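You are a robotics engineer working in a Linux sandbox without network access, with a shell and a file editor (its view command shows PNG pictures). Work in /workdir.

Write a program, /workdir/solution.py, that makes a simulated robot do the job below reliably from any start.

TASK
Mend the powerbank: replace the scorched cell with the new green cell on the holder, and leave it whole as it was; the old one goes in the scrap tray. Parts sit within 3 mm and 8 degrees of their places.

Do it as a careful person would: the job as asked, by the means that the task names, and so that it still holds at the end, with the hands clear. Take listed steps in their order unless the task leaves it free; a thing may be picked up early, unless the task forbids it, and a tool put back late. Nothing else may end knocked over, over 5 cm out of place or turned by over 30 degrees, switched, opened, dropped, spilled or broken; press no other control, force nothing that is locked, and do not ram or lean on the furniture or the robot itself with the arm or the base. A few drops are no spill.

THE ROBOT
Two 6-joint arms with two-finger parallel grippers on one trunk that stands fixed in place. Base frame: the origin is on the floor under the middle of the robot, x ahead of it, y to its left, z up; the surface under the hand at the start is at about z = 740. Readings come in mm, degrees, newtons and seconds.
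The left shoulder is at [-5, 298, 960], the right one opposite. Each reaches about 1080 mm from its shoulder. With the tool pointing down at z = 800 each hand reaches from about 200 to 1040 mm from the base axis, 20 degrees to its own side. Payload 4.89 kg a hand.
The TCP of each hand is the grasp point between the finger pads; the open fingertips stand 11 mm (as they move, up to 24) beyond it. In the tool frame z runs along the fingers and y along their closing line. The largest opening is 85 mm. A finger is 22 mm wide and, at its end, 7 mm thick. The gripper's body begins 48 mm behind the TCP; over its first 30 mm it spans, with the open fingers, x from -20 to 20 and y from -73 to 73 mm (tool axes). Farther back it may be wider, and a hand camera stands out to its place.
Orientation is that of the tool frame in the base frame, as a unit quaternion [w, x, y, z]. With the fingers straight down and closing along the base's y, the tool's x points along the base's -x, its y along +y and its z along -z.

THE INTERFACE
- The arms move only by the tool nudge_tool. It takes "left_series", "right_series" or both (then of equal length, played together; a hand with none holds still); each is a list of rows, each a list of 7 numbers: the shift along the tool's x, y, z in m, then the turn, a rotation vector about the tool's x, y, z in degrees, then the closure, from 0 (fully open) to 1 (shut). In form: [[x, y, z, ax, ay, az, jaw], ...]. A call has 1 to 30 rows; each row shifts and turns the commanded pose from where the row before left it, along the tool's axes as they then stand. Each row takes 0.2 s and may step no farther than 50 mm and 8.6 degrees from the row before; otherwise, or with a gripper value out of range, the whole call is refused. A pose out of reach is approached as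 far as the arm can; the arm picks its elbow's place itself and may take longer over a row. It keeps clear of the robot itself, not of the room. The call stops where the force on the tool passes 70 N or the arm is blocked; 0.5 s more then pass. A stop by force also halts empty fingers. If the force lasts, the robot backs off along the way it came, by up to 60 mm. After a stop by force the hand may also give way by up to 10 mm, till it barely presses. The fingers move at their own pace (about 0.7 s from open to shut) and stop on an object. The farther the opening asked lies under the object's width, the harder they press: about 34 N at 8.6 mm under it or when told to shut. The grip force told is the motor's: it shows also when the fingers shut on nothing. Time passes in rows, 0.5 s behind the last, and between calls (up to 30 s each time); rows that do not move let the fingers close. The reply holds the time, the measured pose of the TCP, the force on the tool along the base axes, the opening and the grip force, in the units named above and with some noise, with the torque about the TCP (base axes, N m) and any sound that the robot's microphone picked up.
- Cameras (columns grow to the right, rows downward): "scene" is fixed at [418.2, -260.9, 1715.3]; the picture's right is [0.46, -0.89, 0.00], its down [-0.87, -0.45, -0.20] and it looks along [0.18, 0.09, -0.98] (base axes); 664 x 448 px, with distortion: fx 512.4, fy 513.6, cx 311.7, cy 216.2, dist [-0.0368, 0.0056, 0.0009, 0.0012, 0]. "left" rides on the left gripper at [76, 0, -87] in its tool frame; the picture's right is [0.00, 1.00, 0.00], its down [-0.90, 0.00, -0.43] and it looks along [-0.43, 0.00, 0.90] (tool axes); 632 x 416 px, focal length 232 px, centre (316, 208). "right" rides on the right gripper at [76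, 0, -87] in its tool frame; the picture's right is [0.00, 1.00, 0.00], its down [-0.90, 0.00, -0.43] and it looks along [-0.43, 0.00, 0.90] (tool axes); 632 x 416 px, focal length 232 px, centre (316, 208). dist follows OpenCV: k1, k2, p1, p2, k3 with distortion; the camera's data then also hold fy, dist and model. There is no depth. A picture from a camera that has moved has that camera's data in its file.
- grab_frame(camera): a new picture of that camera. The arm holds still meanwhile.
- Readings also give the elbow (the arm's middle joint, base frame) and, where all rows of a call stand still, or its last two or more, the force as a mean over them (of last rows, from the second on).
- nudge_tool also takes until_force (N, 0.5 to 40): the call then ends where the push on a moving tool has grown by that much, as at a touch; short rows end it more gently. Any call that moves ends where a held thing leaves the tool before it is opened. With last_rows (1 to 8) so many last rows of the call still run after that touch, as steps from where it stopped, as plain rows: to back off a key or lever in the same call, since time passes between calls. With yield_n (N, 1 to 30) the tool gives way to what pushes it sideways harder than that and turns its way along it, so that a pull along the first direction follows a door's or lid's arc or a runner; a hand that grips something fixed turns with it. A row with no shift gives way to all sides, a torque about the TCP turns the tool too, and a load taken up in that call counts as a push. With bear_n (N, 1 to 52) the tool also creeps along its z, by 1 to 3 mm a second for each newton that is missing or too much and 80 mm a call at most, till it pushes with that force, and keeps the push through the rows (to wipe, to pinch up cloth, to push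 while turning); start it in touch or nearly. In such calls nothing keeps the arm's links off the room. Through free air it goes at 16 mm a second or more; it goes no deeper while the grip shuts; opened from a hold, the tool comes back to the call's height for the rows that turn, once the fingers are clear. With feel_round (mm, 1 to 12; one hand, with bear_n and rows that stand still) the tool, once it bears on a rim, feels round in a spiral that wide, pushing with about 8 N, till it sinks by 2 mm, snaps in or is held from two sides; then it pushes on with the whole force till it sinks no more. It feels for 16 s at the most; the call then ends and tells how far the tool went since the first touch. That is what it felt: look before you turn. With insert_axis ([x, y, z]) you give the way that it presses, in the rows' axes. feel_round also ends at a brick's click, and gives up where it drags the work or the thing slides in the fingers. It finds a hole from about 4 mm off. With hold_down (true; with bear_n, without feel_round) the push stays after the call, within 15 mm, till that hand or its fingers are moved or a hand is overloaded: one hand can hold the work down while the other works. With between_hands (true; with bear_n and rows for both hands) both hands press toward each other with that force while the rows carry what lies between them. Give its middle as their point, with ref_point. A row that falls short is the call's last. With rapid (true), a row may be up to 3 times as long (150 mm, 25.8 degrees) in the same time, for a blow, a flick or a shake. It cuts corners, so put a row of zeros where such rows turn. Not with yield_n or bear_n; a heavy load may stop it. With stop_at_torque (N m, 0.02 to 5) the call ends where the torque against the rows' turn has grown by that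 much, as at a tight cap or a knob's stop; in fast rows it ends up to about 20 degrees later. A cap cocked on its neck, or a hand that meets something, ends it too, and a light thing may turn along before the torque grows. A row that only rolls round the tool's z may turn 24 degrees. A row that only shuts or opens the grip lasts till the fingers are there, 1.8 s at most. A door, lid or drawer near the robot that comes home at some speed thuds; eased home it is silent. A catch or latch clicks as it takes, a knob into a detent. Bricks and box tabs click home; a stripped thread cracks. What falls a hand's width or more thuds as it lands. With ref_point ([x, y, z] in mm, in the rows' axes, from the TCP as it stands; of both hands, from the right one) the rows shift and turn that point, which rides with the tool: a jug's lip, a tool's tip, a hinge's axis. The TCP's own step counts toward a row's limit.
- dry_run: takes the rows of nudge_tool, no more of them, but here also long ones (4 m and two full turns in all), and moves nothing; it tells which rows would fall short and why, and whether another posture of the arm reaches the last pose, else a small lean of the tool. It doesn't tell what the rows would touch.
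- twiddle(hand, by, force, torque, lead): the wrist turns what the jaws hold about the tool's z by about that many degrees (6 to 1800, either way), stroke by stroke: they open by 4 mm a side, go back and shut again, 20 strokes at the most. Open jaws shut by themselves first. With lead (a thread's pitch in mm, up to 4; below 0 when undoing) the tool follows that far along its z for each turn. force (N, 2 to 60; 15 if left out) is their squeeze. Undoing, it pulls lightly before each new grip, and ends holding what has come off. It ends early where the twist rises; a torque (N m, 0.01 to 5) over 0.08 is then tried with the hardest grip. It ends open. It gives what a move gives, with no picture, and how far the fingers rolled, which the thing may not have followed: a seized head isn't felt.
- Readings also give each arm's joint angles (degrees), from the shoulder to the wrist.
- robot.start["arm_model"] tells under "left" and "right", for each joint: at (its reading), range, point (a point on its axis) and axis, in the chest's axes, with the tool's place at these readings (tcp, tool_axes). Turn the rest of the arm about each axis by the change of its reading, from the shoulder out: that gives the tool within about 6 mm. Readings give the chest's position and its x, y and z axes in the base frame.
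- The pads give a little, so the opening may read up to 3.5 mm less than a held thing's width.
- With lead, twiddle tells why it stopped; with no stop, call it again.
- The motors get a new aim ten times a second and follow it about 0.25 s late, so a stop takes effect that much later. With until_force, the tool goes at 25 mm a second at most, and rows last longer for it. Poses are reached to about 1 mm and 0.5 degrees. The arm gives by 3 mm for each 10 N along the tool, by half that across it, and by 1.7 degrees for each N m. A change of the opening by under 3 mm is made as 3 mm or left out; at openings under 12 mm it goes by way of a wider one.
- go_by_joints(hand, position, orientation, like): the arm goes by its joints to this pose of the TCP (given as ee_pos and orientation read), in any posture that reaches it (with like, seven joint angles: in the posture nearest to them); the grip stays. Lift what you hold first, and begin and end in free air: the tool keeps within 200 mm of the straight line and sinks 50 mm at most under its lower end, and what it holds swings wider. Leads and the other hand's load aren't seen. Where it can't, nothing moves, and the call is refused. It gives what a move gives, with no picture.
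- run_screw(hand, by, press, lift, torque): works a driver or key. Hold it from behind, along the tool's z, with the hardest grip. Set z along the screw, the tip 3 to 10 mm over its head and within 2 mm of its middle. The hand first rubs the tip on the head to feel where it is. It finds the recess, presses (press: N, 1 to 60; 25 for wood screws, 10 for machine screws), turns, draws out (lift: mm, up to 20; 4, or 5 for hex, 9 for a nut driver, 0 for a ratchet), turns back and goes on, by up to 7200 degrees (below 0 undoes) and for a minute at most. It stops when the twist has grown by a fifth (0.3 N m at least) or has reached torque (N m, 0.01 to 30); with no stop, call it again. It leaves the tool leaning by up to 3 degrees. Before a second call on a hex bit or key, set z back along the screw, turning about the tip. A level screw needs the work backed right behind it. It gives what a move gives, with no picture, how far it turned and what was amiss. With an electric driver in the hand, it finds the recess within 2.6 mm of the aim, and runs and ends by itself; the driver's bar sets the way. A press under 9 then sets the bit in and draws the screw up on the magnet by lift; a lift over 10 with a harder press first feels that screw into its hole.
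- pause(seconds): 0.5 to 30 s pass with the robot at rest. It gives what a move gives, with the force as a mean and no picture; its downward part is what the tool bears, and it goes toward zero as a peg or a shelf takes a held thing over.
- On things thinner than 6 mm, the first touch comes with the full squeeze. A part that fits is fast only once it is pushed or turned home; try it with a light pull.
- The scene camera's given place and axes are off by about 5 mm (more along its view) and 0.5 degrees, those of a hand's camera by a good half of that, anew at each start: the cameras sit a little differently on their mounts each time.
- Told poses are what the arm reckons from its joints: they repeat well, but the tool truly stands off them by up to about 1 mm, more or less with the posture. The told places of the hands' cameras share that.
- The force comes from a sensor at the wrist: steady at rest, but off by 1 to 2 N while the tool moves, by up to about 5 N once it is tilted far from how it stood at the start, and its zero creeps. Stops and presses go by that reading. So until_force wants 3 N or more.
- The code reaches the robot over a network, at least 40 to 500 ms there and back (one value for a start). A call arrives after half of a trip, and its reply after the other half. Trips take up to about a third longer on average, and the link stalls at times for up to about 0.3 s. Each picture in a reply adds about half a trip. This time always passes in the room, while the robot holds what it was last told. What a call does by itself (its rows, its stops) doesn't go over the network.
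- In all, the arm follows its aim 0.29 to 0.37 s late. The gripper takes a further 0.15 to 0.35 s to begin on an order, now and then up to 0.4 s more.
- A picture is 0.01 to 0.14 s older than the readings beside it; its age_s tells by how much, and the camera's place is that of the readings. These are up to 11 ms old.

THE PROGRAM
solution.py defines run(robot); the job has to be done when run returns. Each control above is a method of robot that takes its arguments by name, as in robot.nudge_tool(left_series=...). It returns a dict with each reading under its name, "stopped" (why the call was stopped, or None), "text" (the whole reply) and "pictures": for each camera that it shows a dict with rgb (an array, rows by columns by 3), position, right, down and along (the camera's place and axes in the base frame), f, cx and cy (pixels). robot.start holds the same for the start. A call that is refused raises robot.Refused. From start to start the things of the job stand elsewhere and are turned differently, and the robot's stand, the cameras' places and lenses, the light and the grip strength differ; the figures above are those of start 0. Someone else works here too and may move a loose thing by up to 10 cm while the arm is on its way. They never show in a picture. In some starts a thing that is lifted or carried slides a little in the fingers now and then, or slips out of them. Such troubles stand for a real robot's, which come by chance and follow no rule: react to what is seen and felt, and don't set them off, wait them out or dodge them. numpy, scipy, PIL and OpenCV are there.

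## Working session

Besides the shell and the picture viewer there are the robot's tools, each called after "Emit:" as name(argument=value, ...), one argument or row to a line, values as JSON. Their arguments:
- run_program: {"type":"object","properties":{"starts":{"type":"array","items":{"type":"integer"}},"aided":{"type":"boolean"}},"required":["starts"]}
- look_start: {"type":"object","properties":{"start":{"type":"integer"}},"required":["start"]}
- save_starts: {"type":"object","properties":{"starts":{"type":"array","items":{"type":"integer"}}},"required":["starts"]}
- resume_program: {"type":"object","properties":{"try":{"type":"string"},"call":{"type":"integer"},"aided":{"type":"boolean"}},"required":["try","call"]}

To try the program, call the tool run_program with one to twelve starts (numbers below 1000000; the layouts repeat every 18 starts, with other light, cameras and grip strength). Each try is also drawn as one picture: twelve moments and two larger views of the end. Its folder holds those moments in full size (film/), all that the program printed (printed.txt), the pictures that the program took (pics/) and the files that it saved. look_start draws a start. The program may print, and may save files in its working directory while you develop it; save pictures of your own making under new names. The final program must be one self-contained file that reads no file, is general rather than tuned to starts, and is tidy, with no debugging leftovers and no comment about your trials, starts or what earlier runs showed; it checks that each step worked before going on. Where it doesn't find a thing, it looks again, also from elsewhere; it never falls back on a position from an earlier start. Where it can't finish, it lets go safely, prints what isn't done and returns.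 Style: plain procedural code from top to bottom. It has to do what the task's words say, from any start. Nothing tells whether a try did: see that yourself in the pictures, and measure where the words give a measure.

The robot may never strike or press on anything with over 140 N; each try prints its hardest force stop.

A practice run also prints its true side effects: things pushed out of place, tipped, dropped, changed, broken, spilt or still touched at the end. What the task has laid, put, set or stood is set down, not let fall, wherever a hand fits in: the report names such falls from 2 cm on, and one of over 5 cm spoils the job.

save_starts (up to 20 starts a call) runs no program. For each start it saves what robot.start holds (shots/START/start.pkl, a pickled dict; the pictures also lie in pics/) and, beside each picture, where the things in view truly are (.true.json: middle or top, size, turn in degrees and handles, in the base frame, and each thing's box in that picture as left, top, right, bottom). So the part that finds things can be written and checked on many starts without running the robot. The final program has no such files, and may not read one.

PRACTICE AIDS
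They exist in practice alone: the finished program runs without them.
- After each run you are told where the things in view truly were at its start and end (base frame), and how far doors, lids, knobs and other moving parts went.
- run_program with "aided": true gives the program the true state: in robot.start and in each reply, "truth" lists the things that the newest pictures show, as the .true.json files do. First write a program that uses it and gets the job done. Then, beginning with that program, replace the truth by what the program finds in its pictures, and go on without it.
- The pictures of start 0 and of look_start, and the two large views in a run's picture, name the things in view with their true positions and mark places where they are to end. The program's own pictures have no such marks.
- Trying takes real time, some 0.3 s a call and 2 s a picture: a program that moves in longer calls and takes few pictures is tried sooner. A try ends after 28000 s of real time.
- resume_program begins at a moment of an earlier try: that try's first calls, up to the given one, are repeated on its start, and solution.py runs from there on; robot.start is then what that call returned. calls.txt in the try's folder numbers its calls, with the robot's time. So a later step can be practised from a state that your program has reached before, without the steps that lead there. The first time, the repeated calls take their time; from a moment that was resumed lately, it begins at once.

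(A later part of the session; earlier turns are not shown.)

```bash
cd /workdir && ls && wc -l src/*.py && cat build.sh && cat src/50_steps.py
```

```text
bak
bias.py
bias2.py
br.py
build.sh
cols.py
dev
ed.py
gp.py
lg.sh
lint.py
mont.py
ortho.py
pics
runs
sh.py
shots
sm.py
solution.py
src
start0
summ.py
t1.py
t2.py
t3.py
t4.py
t5.py
t6.py
t7.py
tr.py
view
zs.py
  160 src/10_geometry.py
  265 src/20_vision.py
  257 src/30_arms.py
  163 src/40_look.py
  616 src/50_steps.py
 1461 total
#!/bin/sh
cd /workdir; cat src/*.py > solution.py
[ "$1" = final ] || cat dev/post.py $1 >> solution.py
python3 lint.py; python3 -c "import solution" && wc -l solution.py


# ---------------------------------------------------------------- picking up and setting down

CARRY = 40.0

# The ways to pinch each thing, the usual one first: a frame in the thing with its y along the closing
# line, the width there, the opening to come with, and how far the fingertips should pass the frame.
PINCHES = {
    "bank": [(pose(5, 0, 6), 60, 76, 3.2)],
    "open bank": [(pose(-47, 0, 15), 60, 76, 7.7)],
    "lid": [(pose(x, 0, 6), 60, opening, 13.7) for x in (0, -30, 30) for opening in (74, 65)],
    "clamp": ([(pose(z=9), 52, 64, 10.4), (pose(z=-8), 4.5, 16, 3.5)]
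              + [(pose(0, y, 9, 90), 16, 26, 8) for y in (0, -20, 20)]),
    **dict.fromkeys(CELLS, [(pose(x), 18, opening, 4.9) for x in (0, -22, 22) for opening in (27, 22)]
                    + [(pose(0, y, 3, 90), 65, 72, 8) for y in (-5, 5)]),
}

# A fallen clamp is righted by quarter turns: how it lies on the way, and how the hand comes to it next.
CLAMP_STAGES = [(pose(z=8, pitch=90), pose(z=10, yaw=180, pitch=-45)),
                (pose(z=8, pitch=-90), pose(z=10, pitch=-45)),
                (pose(z=12, pitch=180), pose(z=20, pitch=-45))]


def lowest(name, place):
    return apply(place, SHAPES[name]["corners"])[:, 2].min() - TABLE


def grip_at(frame, width, depth):
    return frame @ pose(z=fingertip(width) - depth) @ DOWN


def leans_too_far(grip):
    return lean_of(grip @ DOWN) > 52


def usual_grip(name, place):
    """The tool's pose, the width held and the opening to come with."""
    frame, width, opening, depth = PINCHES[name][0]
    return grip_at(place @ frame, width, depth), width, opening


def obstacles():
    """Points on the edges of all the things whose places are known."""
    things = [(name, place) for name, place in state["places"].items() if name not in BANKS]
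    return np.vstack([apply(place, SHAPES[name]["points"]) for name, place in things + [("case", state["bank"])]])


def held_back(grip, width, opening, ground, points):
    """How far short of a grip the hand has to stop for its fingers to clear the ground, and some points."""
    tip = fingertip(width)
    corners = apply(grip, [(x, y, tip) for x in (-11, 11) for y in (-opening / 2 - 7, opening / 2 + 7)])
    x, y, z = apply(inverse(grip), points).T
    under = (np.abs(x) < 12) & (np.abs(y) > opening / 2 - 1) & (np.abs(y) < opening / 2 + 8.5)
    return max((TABLE + ground + 1 - corners[:, 2].min()) / -grip[2, 2], 0), (tip + 1 - z[under]).max(initial=0)


def stages(name):
    """The ways to set a thing down, the best first, each with the grip that takes it up again."""
    upright = RESTS[name][0]
    fallen = [(rest, grip_at(frame, 52, 0)) for rest, frame in CLAMP_STAGES if name == "clamp"]
    return [(upright, usual_grip(name, upright)[0])] + fallen


def possible_grips(name, place):
    """The grips with which the right arm can take a thing up and set it down."""
    ground, points = min(lowest(name, place), 8), obstacles()
    to_rests = [rest @ inverse(place) for rest, _ in stages(name)]
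    for rank, (frame, width, opening, depth) in enumerate(PINCHES[name]):
        pitches = range(-180, 180, 15) if name == "clamp" else range(-30, 40, 10)
        rolls = (0, 9, -9, 17, -17, 30, -30) if width == 18 else (0,)
        for pitch, roll, yaw in product(pitches, rolls, (0, 180)):
            grip = grip_at(place @ frame @ pose(roll=roll) @ pose(yaw=yaw, pitch=pitch), width, depth)
            if width > 5:
                grip = grip @ pose(7 * grip[2, 0])
            if leans_too_far(grip) or all(leans_too_far(change @ grip) for change in to_rests):
                continue
            by_ground, by_things = held_back(grip, width, opening, ground, points)
            back = max(by_ground, min(by_things, depth - 2))
            grip = grip @ pose(z=-back)
            if back < depth - 1 and usable("right", grip, opening):
                cost = 6 * rank + abs(pitch) + abs(roll) + yaw / 36 + 40 * back / depth + 200 * (by_things > back)
                yield {"pose": grip, "width": width, "opening": opening, "spare": depth - back - 2, "cost": cost}


def fingertips(grip):
    """Points on the ends of the two open fingers."""
    half, tip = grip["opening"] / 2, fingertip(grip["opening"])
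    return apply(grip["pose"], [[(x, side * (half + y), tip) for x in (-12, -4, 4, 12) for y in (0, 4, 8)]
                                for side in (-1, 1)])


def times_failed(grip):
    """How often a grip with the fingertips at the same places has failed."""
    tips = fingertips(grip).mean(1)
    return sum(np.abs(tips - failed[::way]).max() < 2.2 for failed in state["failed"] for way in (1, -1))


def choose_grip(name, place):
    """The best grip on a thing. Once one has failed there, look where the fingertips would land."""
    grips = list(possible_grips(name, place))
    if not grips:
        raise Trouble(f"there is no way to grip the {name}")
    room = free_room(name, place)
    for grip in grips:
        body = hand_balls(grip["pose"], grip["opening"])
        grip["cost"] += (100 * times_failed(grip) + 100 * (margin(room, body[body[:, 3] > 20])[0] < 0)
                         + 25 * (not hands_apart(grip["pose"], grip["opening"])))
    if any(np.linalg.norm(failed.mean(0) - place[:3, 3]) < 35 for failed in state["failed"]):
        tips = np.array([np.vstack(fingertips(grip)) for grip in grips])
        free = [sample(closed(view["masks"][MAT] | silhouette(view, name, place), 7), project(view, tips))
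                for view in state["close"]]
        for grip, share in zip(grips, np.max(free, axis=0).mean(1)):
            grip["cost"] += 200 * (1 - share)
    return min(grips, key=lambda grip: grip["cost"])


def grasp(name, place, width):
    """Shut the right hand on a thing and check that it is held."""
    set_opening("right", 0)
    if not width - 4 < opening_of("right") < width + 2.5:
        raise Trouble(f"the fingers did not close on the {name}")
    held = inverse(tool("right")) @ place
    held[1, 3] = 0
    if name in CELLS:
        held = held @ pose(roll=np.degrees(np.arctan2(held[2, 1], -held[2, 2])))
    state["load"] = {"name": name, "width": opening_of("right"), "pose": held, "from": place}


def lift(clearance=CARRY):
    """Draw the load straight up, gently at first, till it clears what lies on the table."""
    name = state["load"]["name"]
    needed = clearance - lowest(name, tool("right") @ state["load"]["pose"])
    goal = pose(z=max(needed, 0)) @ tool("right")
    if needed > 12 and move("right", pose(z=10) @ tool("right"), step=1.5, until_force=35):
        raise Trouble(f"the {name} does not come free")
    move("right", goal, step=8)


def pick_up(name, place, grip):
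    """Grip a thing that lies loose, and lift it."""
    before = grip["pose"] @ pose(z=-24)
    if not hands_apart(grip["pose"], grip["opening"]):
        let_go_of_bank()
    rise("right", 75)
    state["jaw"]["right"] = 0.0
    travel(at_height(before, max(height_of(before), 75)))
    change = still_there(name, place) @ inverse(place)
    goal = change @ grip["pose"]
    set_opening("right", grip["opening"])
    state["failed"].append(fingertips(grip).mean(1))
    touched = move("right", change @ before, step=5, until_force=5) or move("right", goal, step=4, until_force=5)
    if touched and distance(tool("right"), goal) > max(grip["spare"], 1.5):
        move("right", aim_of("right") @ pose(z=-15), step=5)
        raise Trouble(f"the fingers met something on the way to the {name}")
    grasp(name, change @ place, grip["width"])
    lift()
    state["failed"].pop()


def carry_over(place, clearance=CARRY):
    """Carry the load to just above a pose."""
    name = state["load"]["name"]
    travel(pose(z=clearance - lowest(name, place)) @ place @ inverse(state["load"]["pose"]))


def release(opening):
    state["load"] = None
    set_opening("right", opening)
    move("right", tool("right") @ pose(z=-24), step=6)


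def set_down(place):
    """Lower the load, which hangs over a pose, till it touches there, and let go of it."""
    load = state["load"]
    goal = place @ inverse(load["pose"])
    touched = height_of(tool("right")) > height_of(goal) + 10 and move("right", pose(z=7) @ goal, step=5, until_force=4)
    if not touched and not move("right", pose(z=-10) @ goal, step=1, until_force=3):
        raise Trouble(f"the {load['name']} did not touch down")
    if height_of(tool("right")) > height_of(goal) + 12:
        state["blocked"].append(place[:2, 3])
        raise Trouble(f"something is in the way under the {load['name']}")
    release(load["width"] + 12)


def choose_spot(name):
    """A free place on the mat for the load, from which it can be taken up again."""
    load = state["load"]
    room = free_room(name, load["from"])
    points = mat_points(45)
    away = np.linalg.norm(points - state["bank"][:2, 3], axis=1)
    left = state["bank"] @ HOLD
    _, _, next_opening, _ = PINCHES[name][0]
    for rest, next_grip in stages(name):
        options = []
        for turn in range(-180, 180, 30):
            level = pose(0, 0, TABLE, yaw_of(state["bank"]) + turn)
            place = level @ rest
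            grips = [(place @ inverse(load["pose"]), load["width"] + 12), (level @ next_grip, next_opening)]
            if leans_too_far(grips[0][0]):
                continue
            gaps = margin(room, np.vstack([thing_balls(name, place)] + [hand_balls(*grip) for grip in grips]), points)
            merits = np.minimum(gaps, 28) - 0.04 * away - 0.04 * abs(turn)
            options += [(merit, point, place, grips) for merit, point in zip(merits[gaps > 3], points[gaps > 3])]
        for _, point, place, grips in sorted(options, key=lambda option: -option[0]):
            there = pose(*point)
            if all(usable("right", there @ grip, opening) and hands_apart(there @ grip, 85, left)
                   for grip, opening in grips):
                return there @ place
    raise Trouble(f"there is no free place for the {name}")


def set_aside():
    spot = choose_spot(state["load"]["name"])
    carry_over(spot)
    set_down(spot)


def fetch(name):
    """Take up a loose thing in its usual grip, setting it down to grip anew where need be."""
    for _ in range(5):
        place = locate(name)
        grip = choose_grip(name, place)
        off = inverse(usual_grip(name, place)[0]) @ grip["pose"]
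        suits = off[0, 0] > 0.995 and off[2, 2] > 0.8 and abs(off[0, 3]) < 5
        if not suits:
            survey()
        pick_up(name, place, grip)
        if suits:
            return
        set_aside()
    raise Trouble(f"the {name} cannot be gripped the right way round")


# ---------------------------------------------------------------- holding the bank

HOLD = pose(-57, 0, 23) @ DOWN @ pose(pitch=55)
WATCH = pose(17, 0, 85) @ DOWN


def bank_name():
    return "bank" if state["lid on"] else "open bank"


def park_left():
    rise("left", 110)
    move("left", pose(470, 230, TABLE + 250, -100) @ DOWN @ pose(pitch=55), step=40)


def let_go_of_bank():
    """Open the left hand and take it out of the way."""
    state["holding"] = False
    if height_of(tool("left")) < 200:
        set_opening("left", 78)
        move("left", tool("left") @ pose(z=-35), step=10)
        park_left()


def holdable(bank):
    """Whether both arms can work on the bank where it lies."""
    return (-150 < yaw_of(bank) < -30 and wrist("left", bank @ HOLD)[1] > 0
            and all(usable("left", bank @ HOLD @ pose(z=back), 78) for back in (0, -35))
            and all(usable("right", bank @ pose(25, y, z) @ DOWN, 74) for y in (-15, 15) for z in (30, 90)))


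def bank_balls(bank):
    """Balls that fill the bank and the hands that work on it."""
    return np.vstack([thing_balls("bank", bank), hand_balls(bank @ HOLD, 78),
                      hand_balls(bank @ pose(11, 0, 22) @ DOWN, 76)])


def shift_bank(bank, goal):
    """Move the bank with the right hand, lifting it no higher than its way calls for."""
    name = bank_name()
    room = free_room("bank", bank)
    usual, width, opening = usual_grip(name, np.eye(4))
    grips = [usual @ pose(yaw=yaw) for yaw in (0, 180)]
    grips = [grip for grip in grips if all(usable("right", end @ grip, opening) for end in (bank, goal))]
    if not grips:
        raise Trouble("the bank cannot be reached")
    way = min((path("right", bank @ grip, goal @ grip, 10) for grip in grips), key=len)
    held = inverse(way[0]) @ bank
    swept = np.vstack([np.vstack([thing_balls("bank", stop @ held), hand_balls(stop, width)]) for stop in way])
    clearance = 5 if margin(room, swept)[0] > 2 else CARRY
    travel(at_height(way[0], 80))
    still_there(name, bank)
    set_opening("right", opening)
    if move("right", way[0], step=5, until_force=5) and distance(tool("right"), way[0]) > 2:
        raise Trouble("the fingers met something on the way to the bank")
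    grasp(name, bank, width)
    lift(clearance)
    move("right", pose(z=clearance) @ way[-1], step=15)
    set_down(goal)


def make_room(bank):
    """Where the hands cannot work on the bank as it lies, move it as little as that takes."""
    room = free_room("bank", bank)
    if holdable(bank) and margin(room, bank_balls(bank))[0] > 0:
        return bank
    points = np.vstack([bank[:2, 3], mat_points(40)])
    away = np.linalg.norm(points - bank[:2, 3], axis=1)
    options = []
    for yaw in [yaw_of(bank)] + list(range(-140, -35, 5)):
        gaps = margin(room, bank_balls(pose(0, 0, TABLE, yaw)), points)
        costs = away + abs(wrap(yaw - yaw_of(bank))) - 2 * np.minimum(gaps, 15)
        options += [(cost, *point, yaw) for cost, point in zip(costs[gaps > 4], points[gaps > 4])]
    for _, x, y, yaw in sorted(options):
        goal = pose(x, y, TABLE, yaw)
        if all(holdable(pose(5) @ goal @ pose(yaw=turn)) for turn in (-3, 3)):
            state.setdefault("home", bank)
            shift_bank(bank, goal)
            return locate(bank_name())
    raise Trouble("there is no room to work on the bank")


def hold_bank():
    """Grip the display block with the left hand, then measure the bank and the left camera's seat."""
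    if state["holding"]:
        return
    name = bank_name()
    let_go_of_bank()
    bank = locate(name)
    survey()
    bank = make_room(bank)
    if not holdable(bank):
        raise Trouble("the bank does not lie where it was put")
    travel(bank @ WATCH)
    grip = bank @ HOLD
    state["jaw"]["left"] = 1 - 78 / 85
    move("left", at_height(grip @ pose(z=-35), 110), step=40)
    move("left", grip @ pose(z=-35), step=20)
    still_there(name, bank)
    if move("left", grip, step=5, until_force=6) and distance(tool("left"), grip) > 3:
        raise Trouble("the left hand met something on the way to the bank")
    set_opening("left", 0)
    if abs(opening_of("left") - 59) > 3.5:
        raise Trouble("the left hand did not close on the bank")
    views = [look("right")]
    move("right", bank @ pose(5, 0, 55) @ DOWN)
    views.append(look("right"))
    bank = refine(views, name, bank, FLAT)
    left = look("left")
    seen = inverse(left["told"]) @ bank
    mount = pose(*adjust([left], SHAPES[name], lambda v: [inverse(pose(*v)) @ seen], MOUNT, (20, 12, 6, 4, 3, 2)))
    left["camera"] = left["told"] @ mount
    if min(likeness(view, name, bank) for view in views + [left]) < SURE[name]:
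        raise Trouble("the bank does not lie in the left hand as it should")
    state["mount"]["left"], state["holding"] = mount, True
    remember_bank(bank)


# ---------------------------------------------------------------- the steps of the job

# For each part: where its way in begins, from its seat, and how far over the seat it may first touch.
WAYS_IN = {"lid": ((2, 0, 27), 4.0), "clamp": ((0, 0, 12), 5.5), **dict.fromkeys(CELLS, ((0, 0, 22), 5.0))}


def seat_of(name):
    heights = {"lid": 18.0, "clamp": 15.0}
    side = {"old cell": 1, "new cell": 1, "good cell": -1}.get(name, 0) * state["side"]
    return state["bank"] @ pose(17, 14 * side, heights.get(name, 11.5))


def bank_views():
    """Pictures of the held bank from both hands."""
    hold_bank()
    rise("right", 75)
    state["jaw"]["right"] = 0.0
    travel(state["bank"] @ WATCH)
    return [look("right"), look("left")]


def sits(views, name):
    """Whether the pictures show a part in its seat."""
    seat = seat_of(name)
    place = refine(views, name, seat, [3, 3, 3, 4, 4, 4], reaches=(6, 4, 3, 2))
    x, y, z = (inverse(seat) @ place)[:3, 3]
    good = (max(abs(x), abs(y)) < 2.5 and abs(z) < (2 if name in CELLS else 1)
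            and np.linalg.norm(turn_between(seat, place)) < 4
            and mean_likeness(views, name, place) > SURE[name] - 0.1)
    if good:
        state["places"][name] = seat
    return good


def in_seat(name):
    """Whether a part that was last near its seat lies in it."""
    near = name in state["places"] and distance(state["places"][name], seat_of(name)) < 60
    return near and sits(bank_views(), name)


def over_bank(name, place):
    x, y, _ = apply(inverse(state["bank"]) @ place, SHAPES[name]["points"]).T
    return ((np.abs(x) < 70) & (np.abs(y) < 46)).any()


def beside_other_cell(seat):
    """A cell's seat, shifted and rolled outward so that the inner finger passes the other cell."""
    side = np.sign((inverse(state["bank"]) @ seat)[1, 3])
    return seat @ pose(y=0.7 * side, roll=-5 * side)


def pull_out(name):
    """Grip a part in its seat and draw it out."""
    seat = beside_other_cell(seat_of(name)) if name in CELLS else seat_of(name)
    grip, width, opening = usual_grip(name, seat)
    set_opening("right", 21 if name in CELLS else opening)
    move("right", grip @ pose(z=-24), step=12)
    move("right", grip, step=2, until_force=4)
    if height_of(tool("right")) > height_of(grip) + 4.2:
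        raise Trouble(f"the fingers met something on the way to the {name}")
    grasp(name, seat, width)
    lift()


def take_off(name):
    """Take the lid or the clamp off the bank and stand it on the mat."""
    if sits(bank_views(), name):
        state["lid on"] = False
        pull_out(name)
    else:
        place = locate(name)
        if not over_bank(name, place):
            return
        pick_up(name, place, choose_grip(name, place))
    set_aside()


def find_scorched_side():
    views = bank_views()
    scores = {}
    for side in (-1, 1):
        state["side"] = side
        scores[side] = sum(likeness(view, name, seat_of(name)) for view in views for name in ("old cell", "good cell"))
    state["side"] = max(scores, key=scores.get)
    if abs(scores[1] - scores[-1]) < 0.6:
        raise Trouble("it is not clear which cell is the scorched one")
    for name in ("old cell", "good cell"):
        state["places"][name] = seat_of(name)


def in_tray(tray, place):
    x, y, z = (inverse(tray) @ place)[:3, 3]
    return max(abs(x), abs(y)) < 50 and z < 19


def tray_below(tray):
    """Whether the tray still lies at its pose, judged by what the hand and its load leave in view."""
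    view = look("right")
    drawn = draw(view, SHAPES["tray"], inverse(view["camera"]) @ tray) > 0
    red, mat = view["masks"][RED], view["masks"][MAT]
    patches, _ = ndimage.label(red)
    beyond = np.isin(patches, patches[drawn & red]) & ~drawn
    return (drawn & mat).sum() + beyond.sum() < 0.2 * (drawn & red).sum()


def scrap_old_cell():
    """Lay the scorched cell in the middle of the scrap tray."""
    name = "old cell"
    tray = on_table(locate("tray"))
    if in_seat(name):
        pull_out(name)
    elif in_tray(tray, locate(name)):
        return
    else:
        fetch(name)
    held = inverse(state["load"]["pose"])
    spots = [(abs(roll) + left, pose(y=left, z=12) @ tray @ pose(yaw=yaw, roll=roll))
             for left in (0, 7, 14) for roll in (0, 6, -6, 12, -12, 18, -18) for yaw in range(0, 360, 45)]
    spots = [(cost + 30 * (not hands_apart(spot @ held, 30)) - spot[:3, 0] @ state["places"][name][:3, 0], spot)
             for cost, spot in spots if usable("right", spot @ held, 30)]
    if not spots:
        raise Trouble("the tray cannot be reached")
    spot = min(spots, key=lambda option: option[0])[1]
    carry_over(spot)
    if not tray_below(tray):
        raise Trouble("the tray is no longer where it was")
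    set_down(spot)
    if not in_tray(tray, locate(name)):
        raise Trouble("the scorched cell is not in the tray")


def press_home():
    """Push the load down firmly and ease off again; tell whether it snapped in."""
    snapped = False
    rest = state["reply"]["right_ft_force"][2]
    for _ in range(4):
        missing = (21 if snapped else 30) - (state["reply"]["right_ft_force"][2] - rest)
        if missing < 3:
            break
        nudge("right", [(0, 0, min(missing, 21) * 0.33 / 8000, 0, 0, 0)] * 8 + [np.zeros(6)] * 2)
        snapped |= any(sound in state["reply"]["text"] for sound in ("snap", "click"))
    pushed = state["reply"]["right_ft_force"][2] - rest
    nudge("right", [(0, 0, -pushed * 0.3 / 4000, 0, 0, 0)] * 4)
    return snapped


def put_in(name):
    """Bring a part to its seat, and press it home if it is a push fit."""
    hold_bank()
    if name in CELLS and in_seat(name):
        return
    fetch(name)
    if not state["holding"]:
        set_aside()
        hold_bank()
        fetch(name)
    seat = seat_of(name)
    aim = beside_other_cell(seat) if name in CELLS else seat
    carry_over(aim)
    start, lead_in = WAYS_IN[name]
    hover = pose(*state["bank"][:3, :3] @ start)
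    for x, y in ((0, 0), (0.8, 0), (-0.8, 0), (0, 0.8), (0, -0.8)):
        for _ in range(2):
            goal = aim @ pose(x, y) @ inverse(in_hand())
            if lean_of(goal @ DOWN) > 14:
                raise Trouble(f"the {name} has turned in the fingers")
            move("right", hover @ goal, step=8)
        move("right", pose(z=-3) @ goal, step=1.5, until_force=4)
        if height_of(tool("right")) - height_of(goal) < lead_in:
            break
        move("right", hover @ goal, step=6)
    else:
        raise Trouble(f"the {name} does not go into its seat")
    snapped = name in CELLS or press_home()
    release(21 if name in CELLS else usual_grip(name, seat)[2])
    if not sits(bank_views(), name) or not snapped:
        raise Trouble(f"the {name} is not home in its seat")
    state["lid on"] = name == "lid"


def put_bank_back():
    """Let go of the bank and, if it was moved to make room, return it to where it lay."""
    let_go_of_bank()
    bank = locate("bank")
    if "home" in state:
        survey()
        if margin(free_room("bank", bank), thing_balls("bank", state["home"]))[0] > 0:
            shift_bank(bank, state["home"])
            if distance(locate("bank"), state["home"]) > 10:
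                raise Trouble("the bank is not back in its place")


def empty_hand():
    """Set down whatever the right hand holds, and raise it."""
    load = state["load"]
    if load and load["name"] in SEATED:
        lift()
        set_aside()
    elif load:
        move("right", pose(z=-CARRY - 5) @ tool("right"), step=2, until_force=4)
        release(load["width"] + 12)
    elif height_of(tool("right")) < 60 and state["jaw"]["right"] == 1 and opening_of("right") > 2:
        release(opening_of("right") + 4)
    rise("right", 80, step=10)


def let_go_safely():
    """Leave nothing in the hands, and both hands clear of the table."""
    try:
        empty_hand()
    except Trouble:
        if state["load"]:
            move("right", at_height(tool("right"), 20), step=2, until_force=4)
            release(state["load"]["width"] + 8)
    let_go_of_bank()
    rise("right", 150)


def persist(step, *arguments):
    """Do a step; when it goes wrong, free the right hand and begin the step again."""
    for attempt in range(1, ATTEMPTS + 1):
        try:
            if attempt > 1:
                empty_hand()
                if "survey" in state:
                    survey()
            step(*arguments)
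            return
        except Trouble as trouble:
            if attempt == ATTEMPTS:
                raise
            print(f"Trying again: {trouble}.")


def run(robot):
    chest = np.array(robot.start["chest position"])
    hands = ("left", "right")
    state.clear()
    state.update({"robot": robot, "reply": robot.start, "load": None, "holding": False, "lid on": True,
                  "side": 0, "places": {}, "failed": [], "blocked": [], "aims": {},
                  "jaw": dict.fromkeys(hands, 0.0), "mount": dict.fromkeys(hands, np.eye(4)),
                  "shoulder": {hand: chest + robot.start["arm_model"][hand]["point"][0] for hand in hands}})
    steps = [("find the mat", find_mat),
             ("find the powerbank", calibrate),
             ("take off the lid", take_off, "lid"),
             ("take out the clamp", take_off, "clamp"),
             ("find the scorched cell", find_scorched_side),
             ("lay the scorched cell in the scrap tray", scrap_old_cell),
             ("put in the new cell", put_in, "new cell"),
             ("check the other cell", put_in, "good cell"),
             ("press the clamp home", put_in, "clamp"),
             ("press the lid home", put_in, "lid"),
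             ("leave the powerbank where it lay", put_bank_back)]
    try:
        while steps:
            persist(*steps[0][1:])
            steps.pop(0)
        print("The powerbank is mended.")
    except Trouble as trouble:
        print(f"Stopped: {trouble}. Not done: {'; '.join(step[0] for step in steps)}.")
    try:
        let_go_safely()
    except Trouble as trouble:
        print(f"The hands could not be taken clear: {trouble}.")
```

```bash
cd /workdir && cat src/30_arms.py src/40_look.py
```

```text
# ---------------------------------------------------------------- room for the arms

GRID_STEP = 2.5
GRID_CORNER = np.array([100.0, -900.0])
GRID = GRID_CORNER + GRID_STEP * np.stack(np.mgrid[:440, :560], axis=-1)
THINGS_TOP = 31.0
LEAFLET_TOP, LEAFLET_SLOPE = 270.0, 0.5
WALL_GAP = 88.0

# Balls (x, y, z, radius in the tool's frame) round the gripper's body and its camera.
BODY_BALLS = [(0, 0, -90, 41), (0, 0, -160, 44), (-42, 0, -98, 26), (81, 0, -98, 22)]


def off_mat(points):
    """How far points lie outside the mat; 0 on it."""
    low, high = state["mat"]
    flat = np.asarray(points)[..., :2]
    return np.maximum(np.maximum(low - flat, flat - high).max(-1), 0)


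def fingertip(opening):
    """How far the fingertips stand beyond the TCP."""
    return 24 - 57 * (1 - np.sqrt(1 - (opening / 114 - 0.105) ** 2))


def wrist(hand, goal):
    """For a tool pose: the arm's bearing, its last joint's turn, and the centres of its wrist joints."""
    side = 1 if hand == "left" else -1
    centre = apply(goal, [0, 0, -242])
    x, y, _ = centre - state["shoulder"][hand]
    bearing = np.arctan2(y, x) + side * np.arcsin(min(133 / np.hypot(x, y), 1))
    across = np.array([-np.sin(bearing), np.cos(bearing), 0])
    link = np.cross(across, goal[:3, 2])
    link /= np.linalg.norm(link)
    twist = np.arctan2(link @ goal[:3, 1], link @ goal[:3, 0])
    joints = centre + np.array([0 * link, 100 * link, 100 * link + side * 127 * across])
    return np.degrees(bearing), np.degrees(twist), joints


def hand_balls(goal, opening):
    """Balls that fill a gripper at a tool pose."""
    tip = fingertip(opening)
    finger = [(6, opening / 2 + 4, tip - 6, 6), (-6, opening / 2 + 4, tip - 6, 6),
              (0, opening / 2 + 6, tip - 28, 12), (0, 0.3 * opening + 25, -48, 22)]
    balls = np.array(finger + [(x, -y, z, r) for x, y, z, r in finger] + BODY_BALLS, float)
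    return np.column_stack([apply(goal, balls[:, :3]), balls[:, 3]])


def elbow(hand, forearm_end):
    """Where the forearm begins."""
    line = forearm_end - state["shoulder"][hand]
    span, level = np.linalg.norm(line), np.linalg.norm(line[:2])
    slope = np.arctan2(line[2], level) + np.arccos(np.clip((425 ** 2 + span ** 2 - 392 ** 2) / (850 * span), -1, 1))
    return state["shoulder"][hand] + 425 * np.append(np.cos(slope) * line[:2] / level, np.sin(slope))


def arm_balls(hand, goal, opening):
    joints = wrist(hand, goal)[2]
    return np.vstack([hand_balls(goal, opening), *[(*joint, 62) for joint in [*joints, elbow(hand, joints[2])]]])


def usable(hand, goal, opening=85.0):
    """Whether an arm reaches a pose, clear of the table, the wall and the leaflet behind the mat."""
    _, twist, joints = wrist(hand, goal)
    if abs(twist) > 166 or not 200 < np.linalg.norm(joints[2] - state["shoulder"][hand]) < 805:
        return False
    x, y, z, radius = arm_balls(hand, goal, opening).T
    height = z - TABLE
    low, high = state["mat"]
    in_leaflet = (x + 1.12 * radius > high[0] + LEAFLET_SLOPE * height) & (height - radius < LEAFLET_TOP)
    in_leaflet &= (y - radius < high[1] + 110) & (goal[0, 3] < high[0] - 10)
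    in_wall = y - radius < low[1] - WALL_GAP
    in_table = (height - radius < 8) & (radius > 20)
    return not (in_leaflet | in_wall | in_table).any()


def hands_apart(right, opening, left=None):
    """Whether the right hand at a pose keeps clear of the left arm."""
    own = arm_balls("right", right, opening)
    other = arm_balls("left", tool("left") if left is None else left, 60.0)
    gaps = np.linalg.norm(own[:, None, :3] - other[:, :3], axis=2) - own[:, None, 3] - other[:, 3]
    return gaps.min() > 10


def on_grid(view, mask):
    """A picture's mask laid out on the table."""
    points = np.dstack([GRID, np.full(GRID.shape[:2], TABLE)])
    return sample(mask, project(view, points)) > 0.5


def footprint(name, place):
    cells = (apply(place, SHAPES[name]["corners"])[:, :2] - GRID_CORNER) / GRID_STEP
    return hull_mask(GRID.shape[:2], cells[:, ::-1])


def free_room(name, place):
    """For each place on the table, how far off the nearest thing is, leaving one thing out."""
    view = state["survey"]
    own = ndimage.binary_dilation(silhouette(view, name, place), iterations=6)
    low, high = state["mat"]
    rim = ((GRID < low + 10) | (GRID > high - 10)).any(-1)
    free = closed(on_grid(view, view["masks"][MAT] | own) | (on_grid(view, view["masks"][WHITE]) & rim), 5)
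    for other, there in state["places"].items():
        if other in SEATED and other != name and distance(there, state["bank"]) > 40:
            free &= ~footprint(other, there)
    if name != "bank":
        free &= ~footprint("bank", state["bank"])
    for point in state["blocked"]:
        free &= np.linalg.norm(GRID - point, axis=-1) > 15
    return ndimage.distance_transform_edt(free) * GRID_STEP


def thing_balls(name, place):
    points = apply(place, SHAPES[name]["points"][::12])
    return np.column_stack([points[:, :2], np.full(len(points), TABLE), np.full(len(points), 2.0)])


def margin(room, balls, shifts=np.zeros((1, 2))):
    """For each shift over the table, the least gap between some balls and the things that lie there."""
    over = np.maximum(balls[:, 2] - TABLE - THINGS_TOP, 0)
    low = over < balls[:, 3]
    if not low.any():
        return np.full(len(shifts), np.inf)
    cells = (balls[low, :2] + shifts[:, None] - GRID_CORNER) / GRID_STEP
    gaps = sample(room, cells[..., ::-1]) - np.sqrt(balls[low, 3] ** 2 - over[low] ** 2)
    return gaps.min(1)


def mat_points(border, step=8):
    low, high = state["mat"] + [[border], [-border]]
    return np.mgrid[low[0]:high[0]:step, low[1]:high[1]:step].reshape(2, -1).T


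# ---------------------------------------------------------------- moving

def tool(hand):
    result = pose(*state["reply"][hand + "_ee_pos"])
    w, x, y, z = state["reply"][hand + "_orientation"]
    result[:3, :3] = Rotation.from_quat([x, y, z, w]).as_matrix()
    return result


def opening_of(hand):
    return state["reply"][hand + "_gripper_width"]


def aim_of(hand):
    return state["aims"].get(hand, tool(hand))


def row_between(a, b):
    return np.append((inverse(a) @ b)[:3, 3] / 1000, turn_between(a, b))


def after_row(start, row):
    step = pose(*np.multiply(row[:3], 1000))
    step[:3, :3] = Rotation.from_rotvec(row[3:6], degrees=True).as_matrix()
    return start @ step


def nudge(hand, rows, **options):
    """Play rows, keep count of the arm's aim, and check that the load is still held.

    The arm sticks a little short of its aim or beyond it, so one reading corrects the count only in part.
    """
    rows = [[float(value) for value in row] + [state["jaw"][hand]] for row in rows]
    aim = aim_of(hand)
    try:
        state["reply"] = state["robot"].nudge_tool(**{hand + "_series": rows}, **options)
    except state["robot"].Refused as refusal:
        raise Trouble(f"a move was refused: {refusal}") from refusal
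    for row in rows:
        aim = after_row(aim, row)
    share = 1.0 if state["reply"]["stopped"] or distance(aim, tool(hand)) > 1.6 else 0.35
    state["aims"][hand] = after_row(aim, share * row_between(aim, tool(hand)))
    load = state["load"]
    if load and hand == "right":
        state["places"][load["name"]] = tool("right") @ load["pose"]
        if opening_of("right") < load["width"] - 3:
            state["load"] = None
            raise Trouble(f"the {load['name']} slipped out of the fingers")
    return state["reply"]["stopped"]


def set_opening(hand, opening):
    state["jaw"][hand] = float(np.clip(1 - opening / 85, 0, 1))
    nudge(hand, [np.zeros(6)])


def path(hand, start, goal, step):
    """Poses along a straight way that turns the way round which the wrist allows."""
    quarter = pose(yaw=90)
    swing = sum(wrist(hand, goal)[:2]) - sum(wrist(hand, start)[:2])
    swing += wrap(yaw_of(goal @ quarter) - yaw_of(start @ quarter) - swing)
    lean = turn_between(start, pose(yaw=-swing) @ goal)
    count = int(max(distance(start, goal) / step, (abs(swing) + np.linalg.norm(lean)) / 8)) + 1
    poses = []
    for share in np.linspace(0, 1, count + 1):
        between = pose(*(start[:3, 3] * (1 - share) + goal[:3, 3] * share), swing * share)
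        between[:3, :3] @= start[:3, :3] @ Rotation.from_rotvec(lean * share, degrees=True).as_matrix()
        poses.append(between)
    return poses


def move(hand, goal, step=35.0, until_force=None):
    """Go straight to a pose. With until_force, tell whether a touch ended the move."""
    poses = path(hand, aim_of(hand), goal, step)
    rows = [row_between(a, b) for a, b in zip(poses, poses[1:])]
    options = {"until_force": until_force} if until_force else {}
    for first in range(0, len(rows), 30):
        stopped = nudge(hand, rows[first:first + 30], **options)
        if stopped and "left the tool" in stopped:
            raise Trouble("the load is slipping from the fingers")
        if stopped and until_force:
            return True
        if stopped:
            raise Trouble(f"the {hand} arm was {stopped}")
    if not until_force and distance(tool(hand), goal) > 8:
        raise Trouble(f"the {hand} arm fell short of its aim")
    return False


def rise(hand, height, step=20.0):
    if height_of(tool(hand)) < height - 2:
        move(hand, at_height(aim_of(hand), height), step)


def clear_way(start, goal):
    """The stops on a way for the right hand that keeps clear of the left arm, or None."""
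    def clear(a, b):
        return all(hands_apart(between, opening) for between in path("right", a, b, 25)[1:])

    opening = max(opening_of("right"), 85 * (1 - state["jaw"]["right"]))
    if clear(start, goal):
        return [goal]
    if not hands_apart(goal, opening):
        return None
    points = mat_points(20, 40)
    lengths = sum(np.linalg.norm(points - end[:2, 3], axis=1) for end in (start, goal))
    for point in points[np.argsort(lengths)]:
        for end in (start, goal):
            stop = pose(*(point - end[:2, 3])) @ end
            if usable("right", stop) and clear(start, stop) and clear(stop, goal):
                return [stop, goal]
    return None


def travel(goal):
    """Take the right hand over the things on the table, and round the left arm, to a pose."""
    rise("right", min(height_of(goal), 75))
    stops = clear_way(tool("right"), goal) if state["holding"] else [goal]
    if not stops:
        let_go_of_bank()
    for stop in stops or [goal]:
        move("right", stop, step=25 if state["load"] else 40)


# ---------------------------------------------------------------- looking

FLAT = [8, 8, 0.01, 10, 0.01, 0.01]
MOUNT = [3, 3, 6, 0.4, 0.4, 0.4]
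SURE = {"bank": 0.7, "open bank": 0.55, "lid": 0.7, "clamp": 0.6, "tray": 0.6,
        "new cell": 0.55, "good cell": 0.55, "old cell": 0.45}


def look(hand):
    view = make_view(state["robot"].grab_frame(camera=hand)["pictures"][hand])
    view["camera"] = view["told"] @ state["mount"][hand]
    return view


def mat_in(views):
    """The corners of as much of the mat as some pictures show, or None."""
    seen = opened(np.any([on_grid(view, view["masks"][MAT]) for view in views], axis=0), 3)
    patches, count = ndimage.label(opened(closed(seen, 5), 9))
    areas = ndimage.sum(patches > 0, patches, range(1, count + 1)) * GRID_STEP ** 2
    if not count or areas.max() < 15000:
        return None
    return np.percentile(GRID[patches == np.argmax(areas) + 1], [0.3, 99.7], axis=0)


def survey_pose(side=0.0):
    low, high = state["mat"]
    return pose(low[0] + 165, (low[1] + high[1]) / 2 + side, TABLE + 310, 180) @ DOWN


def survey():
    """Take a picture of the whole mat."""
    travel(survey_pose())
    state["survey"] = look("right")


def find_mat():
    state["mat"] = mat_in([make_view(state["robot"].start["pictures"][hand]) for hand in ("left", "right")])
    park_left()
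    for y in (-250, -450, -50):
        if state["mat"] is None:
            move("right", pose(560, y, TABLE + 340, 180) @ DOWN)
            state["mat"] = mat_in([look("right")])
    for _ in range(3):
        before = state["mat"]
        if before is None:
            raise Trouble("the mat is nowhere to be seen")
        survey()
        state["mat"] = mat_in([state["survey"]])
        if state["mat"] is not None and np.abs(state["mat"] - before).max() < 40:
            return
    raise Trouble("the mat cannot be made out")


def close_views(point):
    """Two pictures of a place from close by."""
    headings = [180, 225, 135, 270, 90]
    if state["holding"] and np.linalg.norm(point - state["bank"][:3, 3]) < 100:
        headings.insert(0, yaw_of(state["bank"]))
    pairs = [[pose(point[0], point[1] + left, TABLE + 105, heading) @ pose(back, side) @ DOWN for side in (-35, 35)]
             for heading in headings for left in (0, 30, 60, -40, 90, 130) for back in (-15, 15, 45)]
    pairs = [pair for pair in pairs
             if all(usable("right", goal) and -50 < apply(inverse(goal), point)[0] < 50 for goal in pair)]
    if not pairs:
        return []
    views = []
    for goal in max(pairs, key=lambda pair: all(hands_apart(goal, 85) for goal in pair)):
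        rise("right", 75)
        state["jaw"]["right"] = 0.0
        travel(goal)
        views.append(look("right"))
    return views


def remember_bank(bank):
    """Note where the bank is, and with it the parts in it."""
    places, before = state["places"], state.get("bank", bank)
    for name in places:
        if distance(places[name], before) < 40:
            places[name] = bank @ inverse(before) @ places[name]
    state["bank"] = places["bank"] = places["open bank"] = bank
    return bank


def remember(name, place):
    """Note where a thing is. The lid and the clamp look the same both ways round: keep their way."""
    if name in BANKS:
        return remember_bank(on_table(place))
    before = state["places"].get(name)
    if name in ("lid", "clamp") and before is not None and before[:3, 1] @ place[:3, 1] < 0:
        place = place @ pose(yaw=180)
    state["places"][name] = place
    return place


def locate(name):
    """Find a thing: where it was last seen, or else anywhere on the table."""
    others = [place for other, place in state["places"].items() if other != name and other in CELLS]
    others = others if name in CELLS else []
    rough = state["places"].get(name)
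    if rough is None:
        rough = search([state["survey"]], name, others)[0]
    for side in (0, -110, 110, None):
        for _ in range(2 if rough is not None else 0):
            state["close"] = close_views(rough[:3, 3])
            place, score = search(state["close"], name, others)
            if score < 0.3:
                break
            if score > SURE[name] and np.linalg.norm((place - rough)[:2, 3]) < 45:
                return remember(name, place)
            rough = place
        if side is not None:
            travel(survey_pose(side))
            rough = search([look("right")], name, others)[0]
    raise Trouble(f"the {name} is nowhere to be seen")


def still_there(name, place):
    """Check with a new picture that a thing has not been moved since it was found; give its pose."""
    view = look("right")
    now = refine([view], name, place, FLAT, reaches=(8, 6, 4, 3, 2))
    if distance(now, place) > 7 or likeness(view, name, now) < SURE[name] - 0.2:
        raise Trouble(f"the {name} is no longer where it was")
    return now


def calibrate():
    """Find how the right camera truly sits on its hand, from the bank seen from several sides."""
    bank = locate("bank")
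    x, y, _ = bank[:3, 3]
    inward = 130 if y < state["mat"][:, 1].mean() else -130
    views = []
    for heading, height, side in ((110, 60, 0), (180, 55, 0), (250, 60, 0), (180, 270, inward)):
        goals = [pose(x - back, y + side, TABLE + height, heading) @ DOWN for back in range(0, 120, 15)]
        travel(max(goals, key=lambda goal: usable("right", goal)))
        views.append(look("right"))
    seen = [inverse(view["told"]) @ bank for view in views]
    found = adjust(views, SHAPES["bank"],
                   lambda v: [inverse(pose(*v[:6])) @ s @ pose(v[6], v[7], 0, v[8]) for s in seen],
                   MOUNT + [8, 8, 5], (16, 10, 6, 4, 3, 2, 2))
    bank = bank @ pose(found[6], found[7], 0, found[8])
    for view in views:
        view["camera"] = view["told"] @ pose(*found[:6])
        if likeness(view, "bank", bank) < SURE["bank"] or distance(refine([view], "bank", bank, FLAT), bank) > 1.2:
            raise Trouble("the pictures of the bank do not agree")
    state["mount"]["right"] = pose(*found[:6])
    remember_bank(bank)


def in_hand():
    """Measure, with the cameras of both hands, how the load sits in the right hand's fingers."""
    load = state["load"]
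    name, held = load["name"], tool("right") @ load["pose"]
    views = [look("right"), look("left")]
    guesses = [held @ pose(x, 0, z, pitch=pitch) for x in (0, -8, 8) for z in (0, -6) for pitch in (0, -15, 15)]
    places = [refine(views, name, guess, [6, 1, 6, 1.5, 10, 1.5], reaches=(12, 8, 5, 3, 2, 2)) for guess in guesses]
    scores = np.array([mean_likeness(views, name, place) for place in places])
    place = places[0 if scores[0] > scores.max() - 0.04 else np.argmax(scores)]
    load["pose"] = inverse(tool("right")) @ place
    if name in CELLS:
        load["pose"] = load["pose"] @ pose(roll=turn_between(place, held)[0])
    return load["pose"]
```

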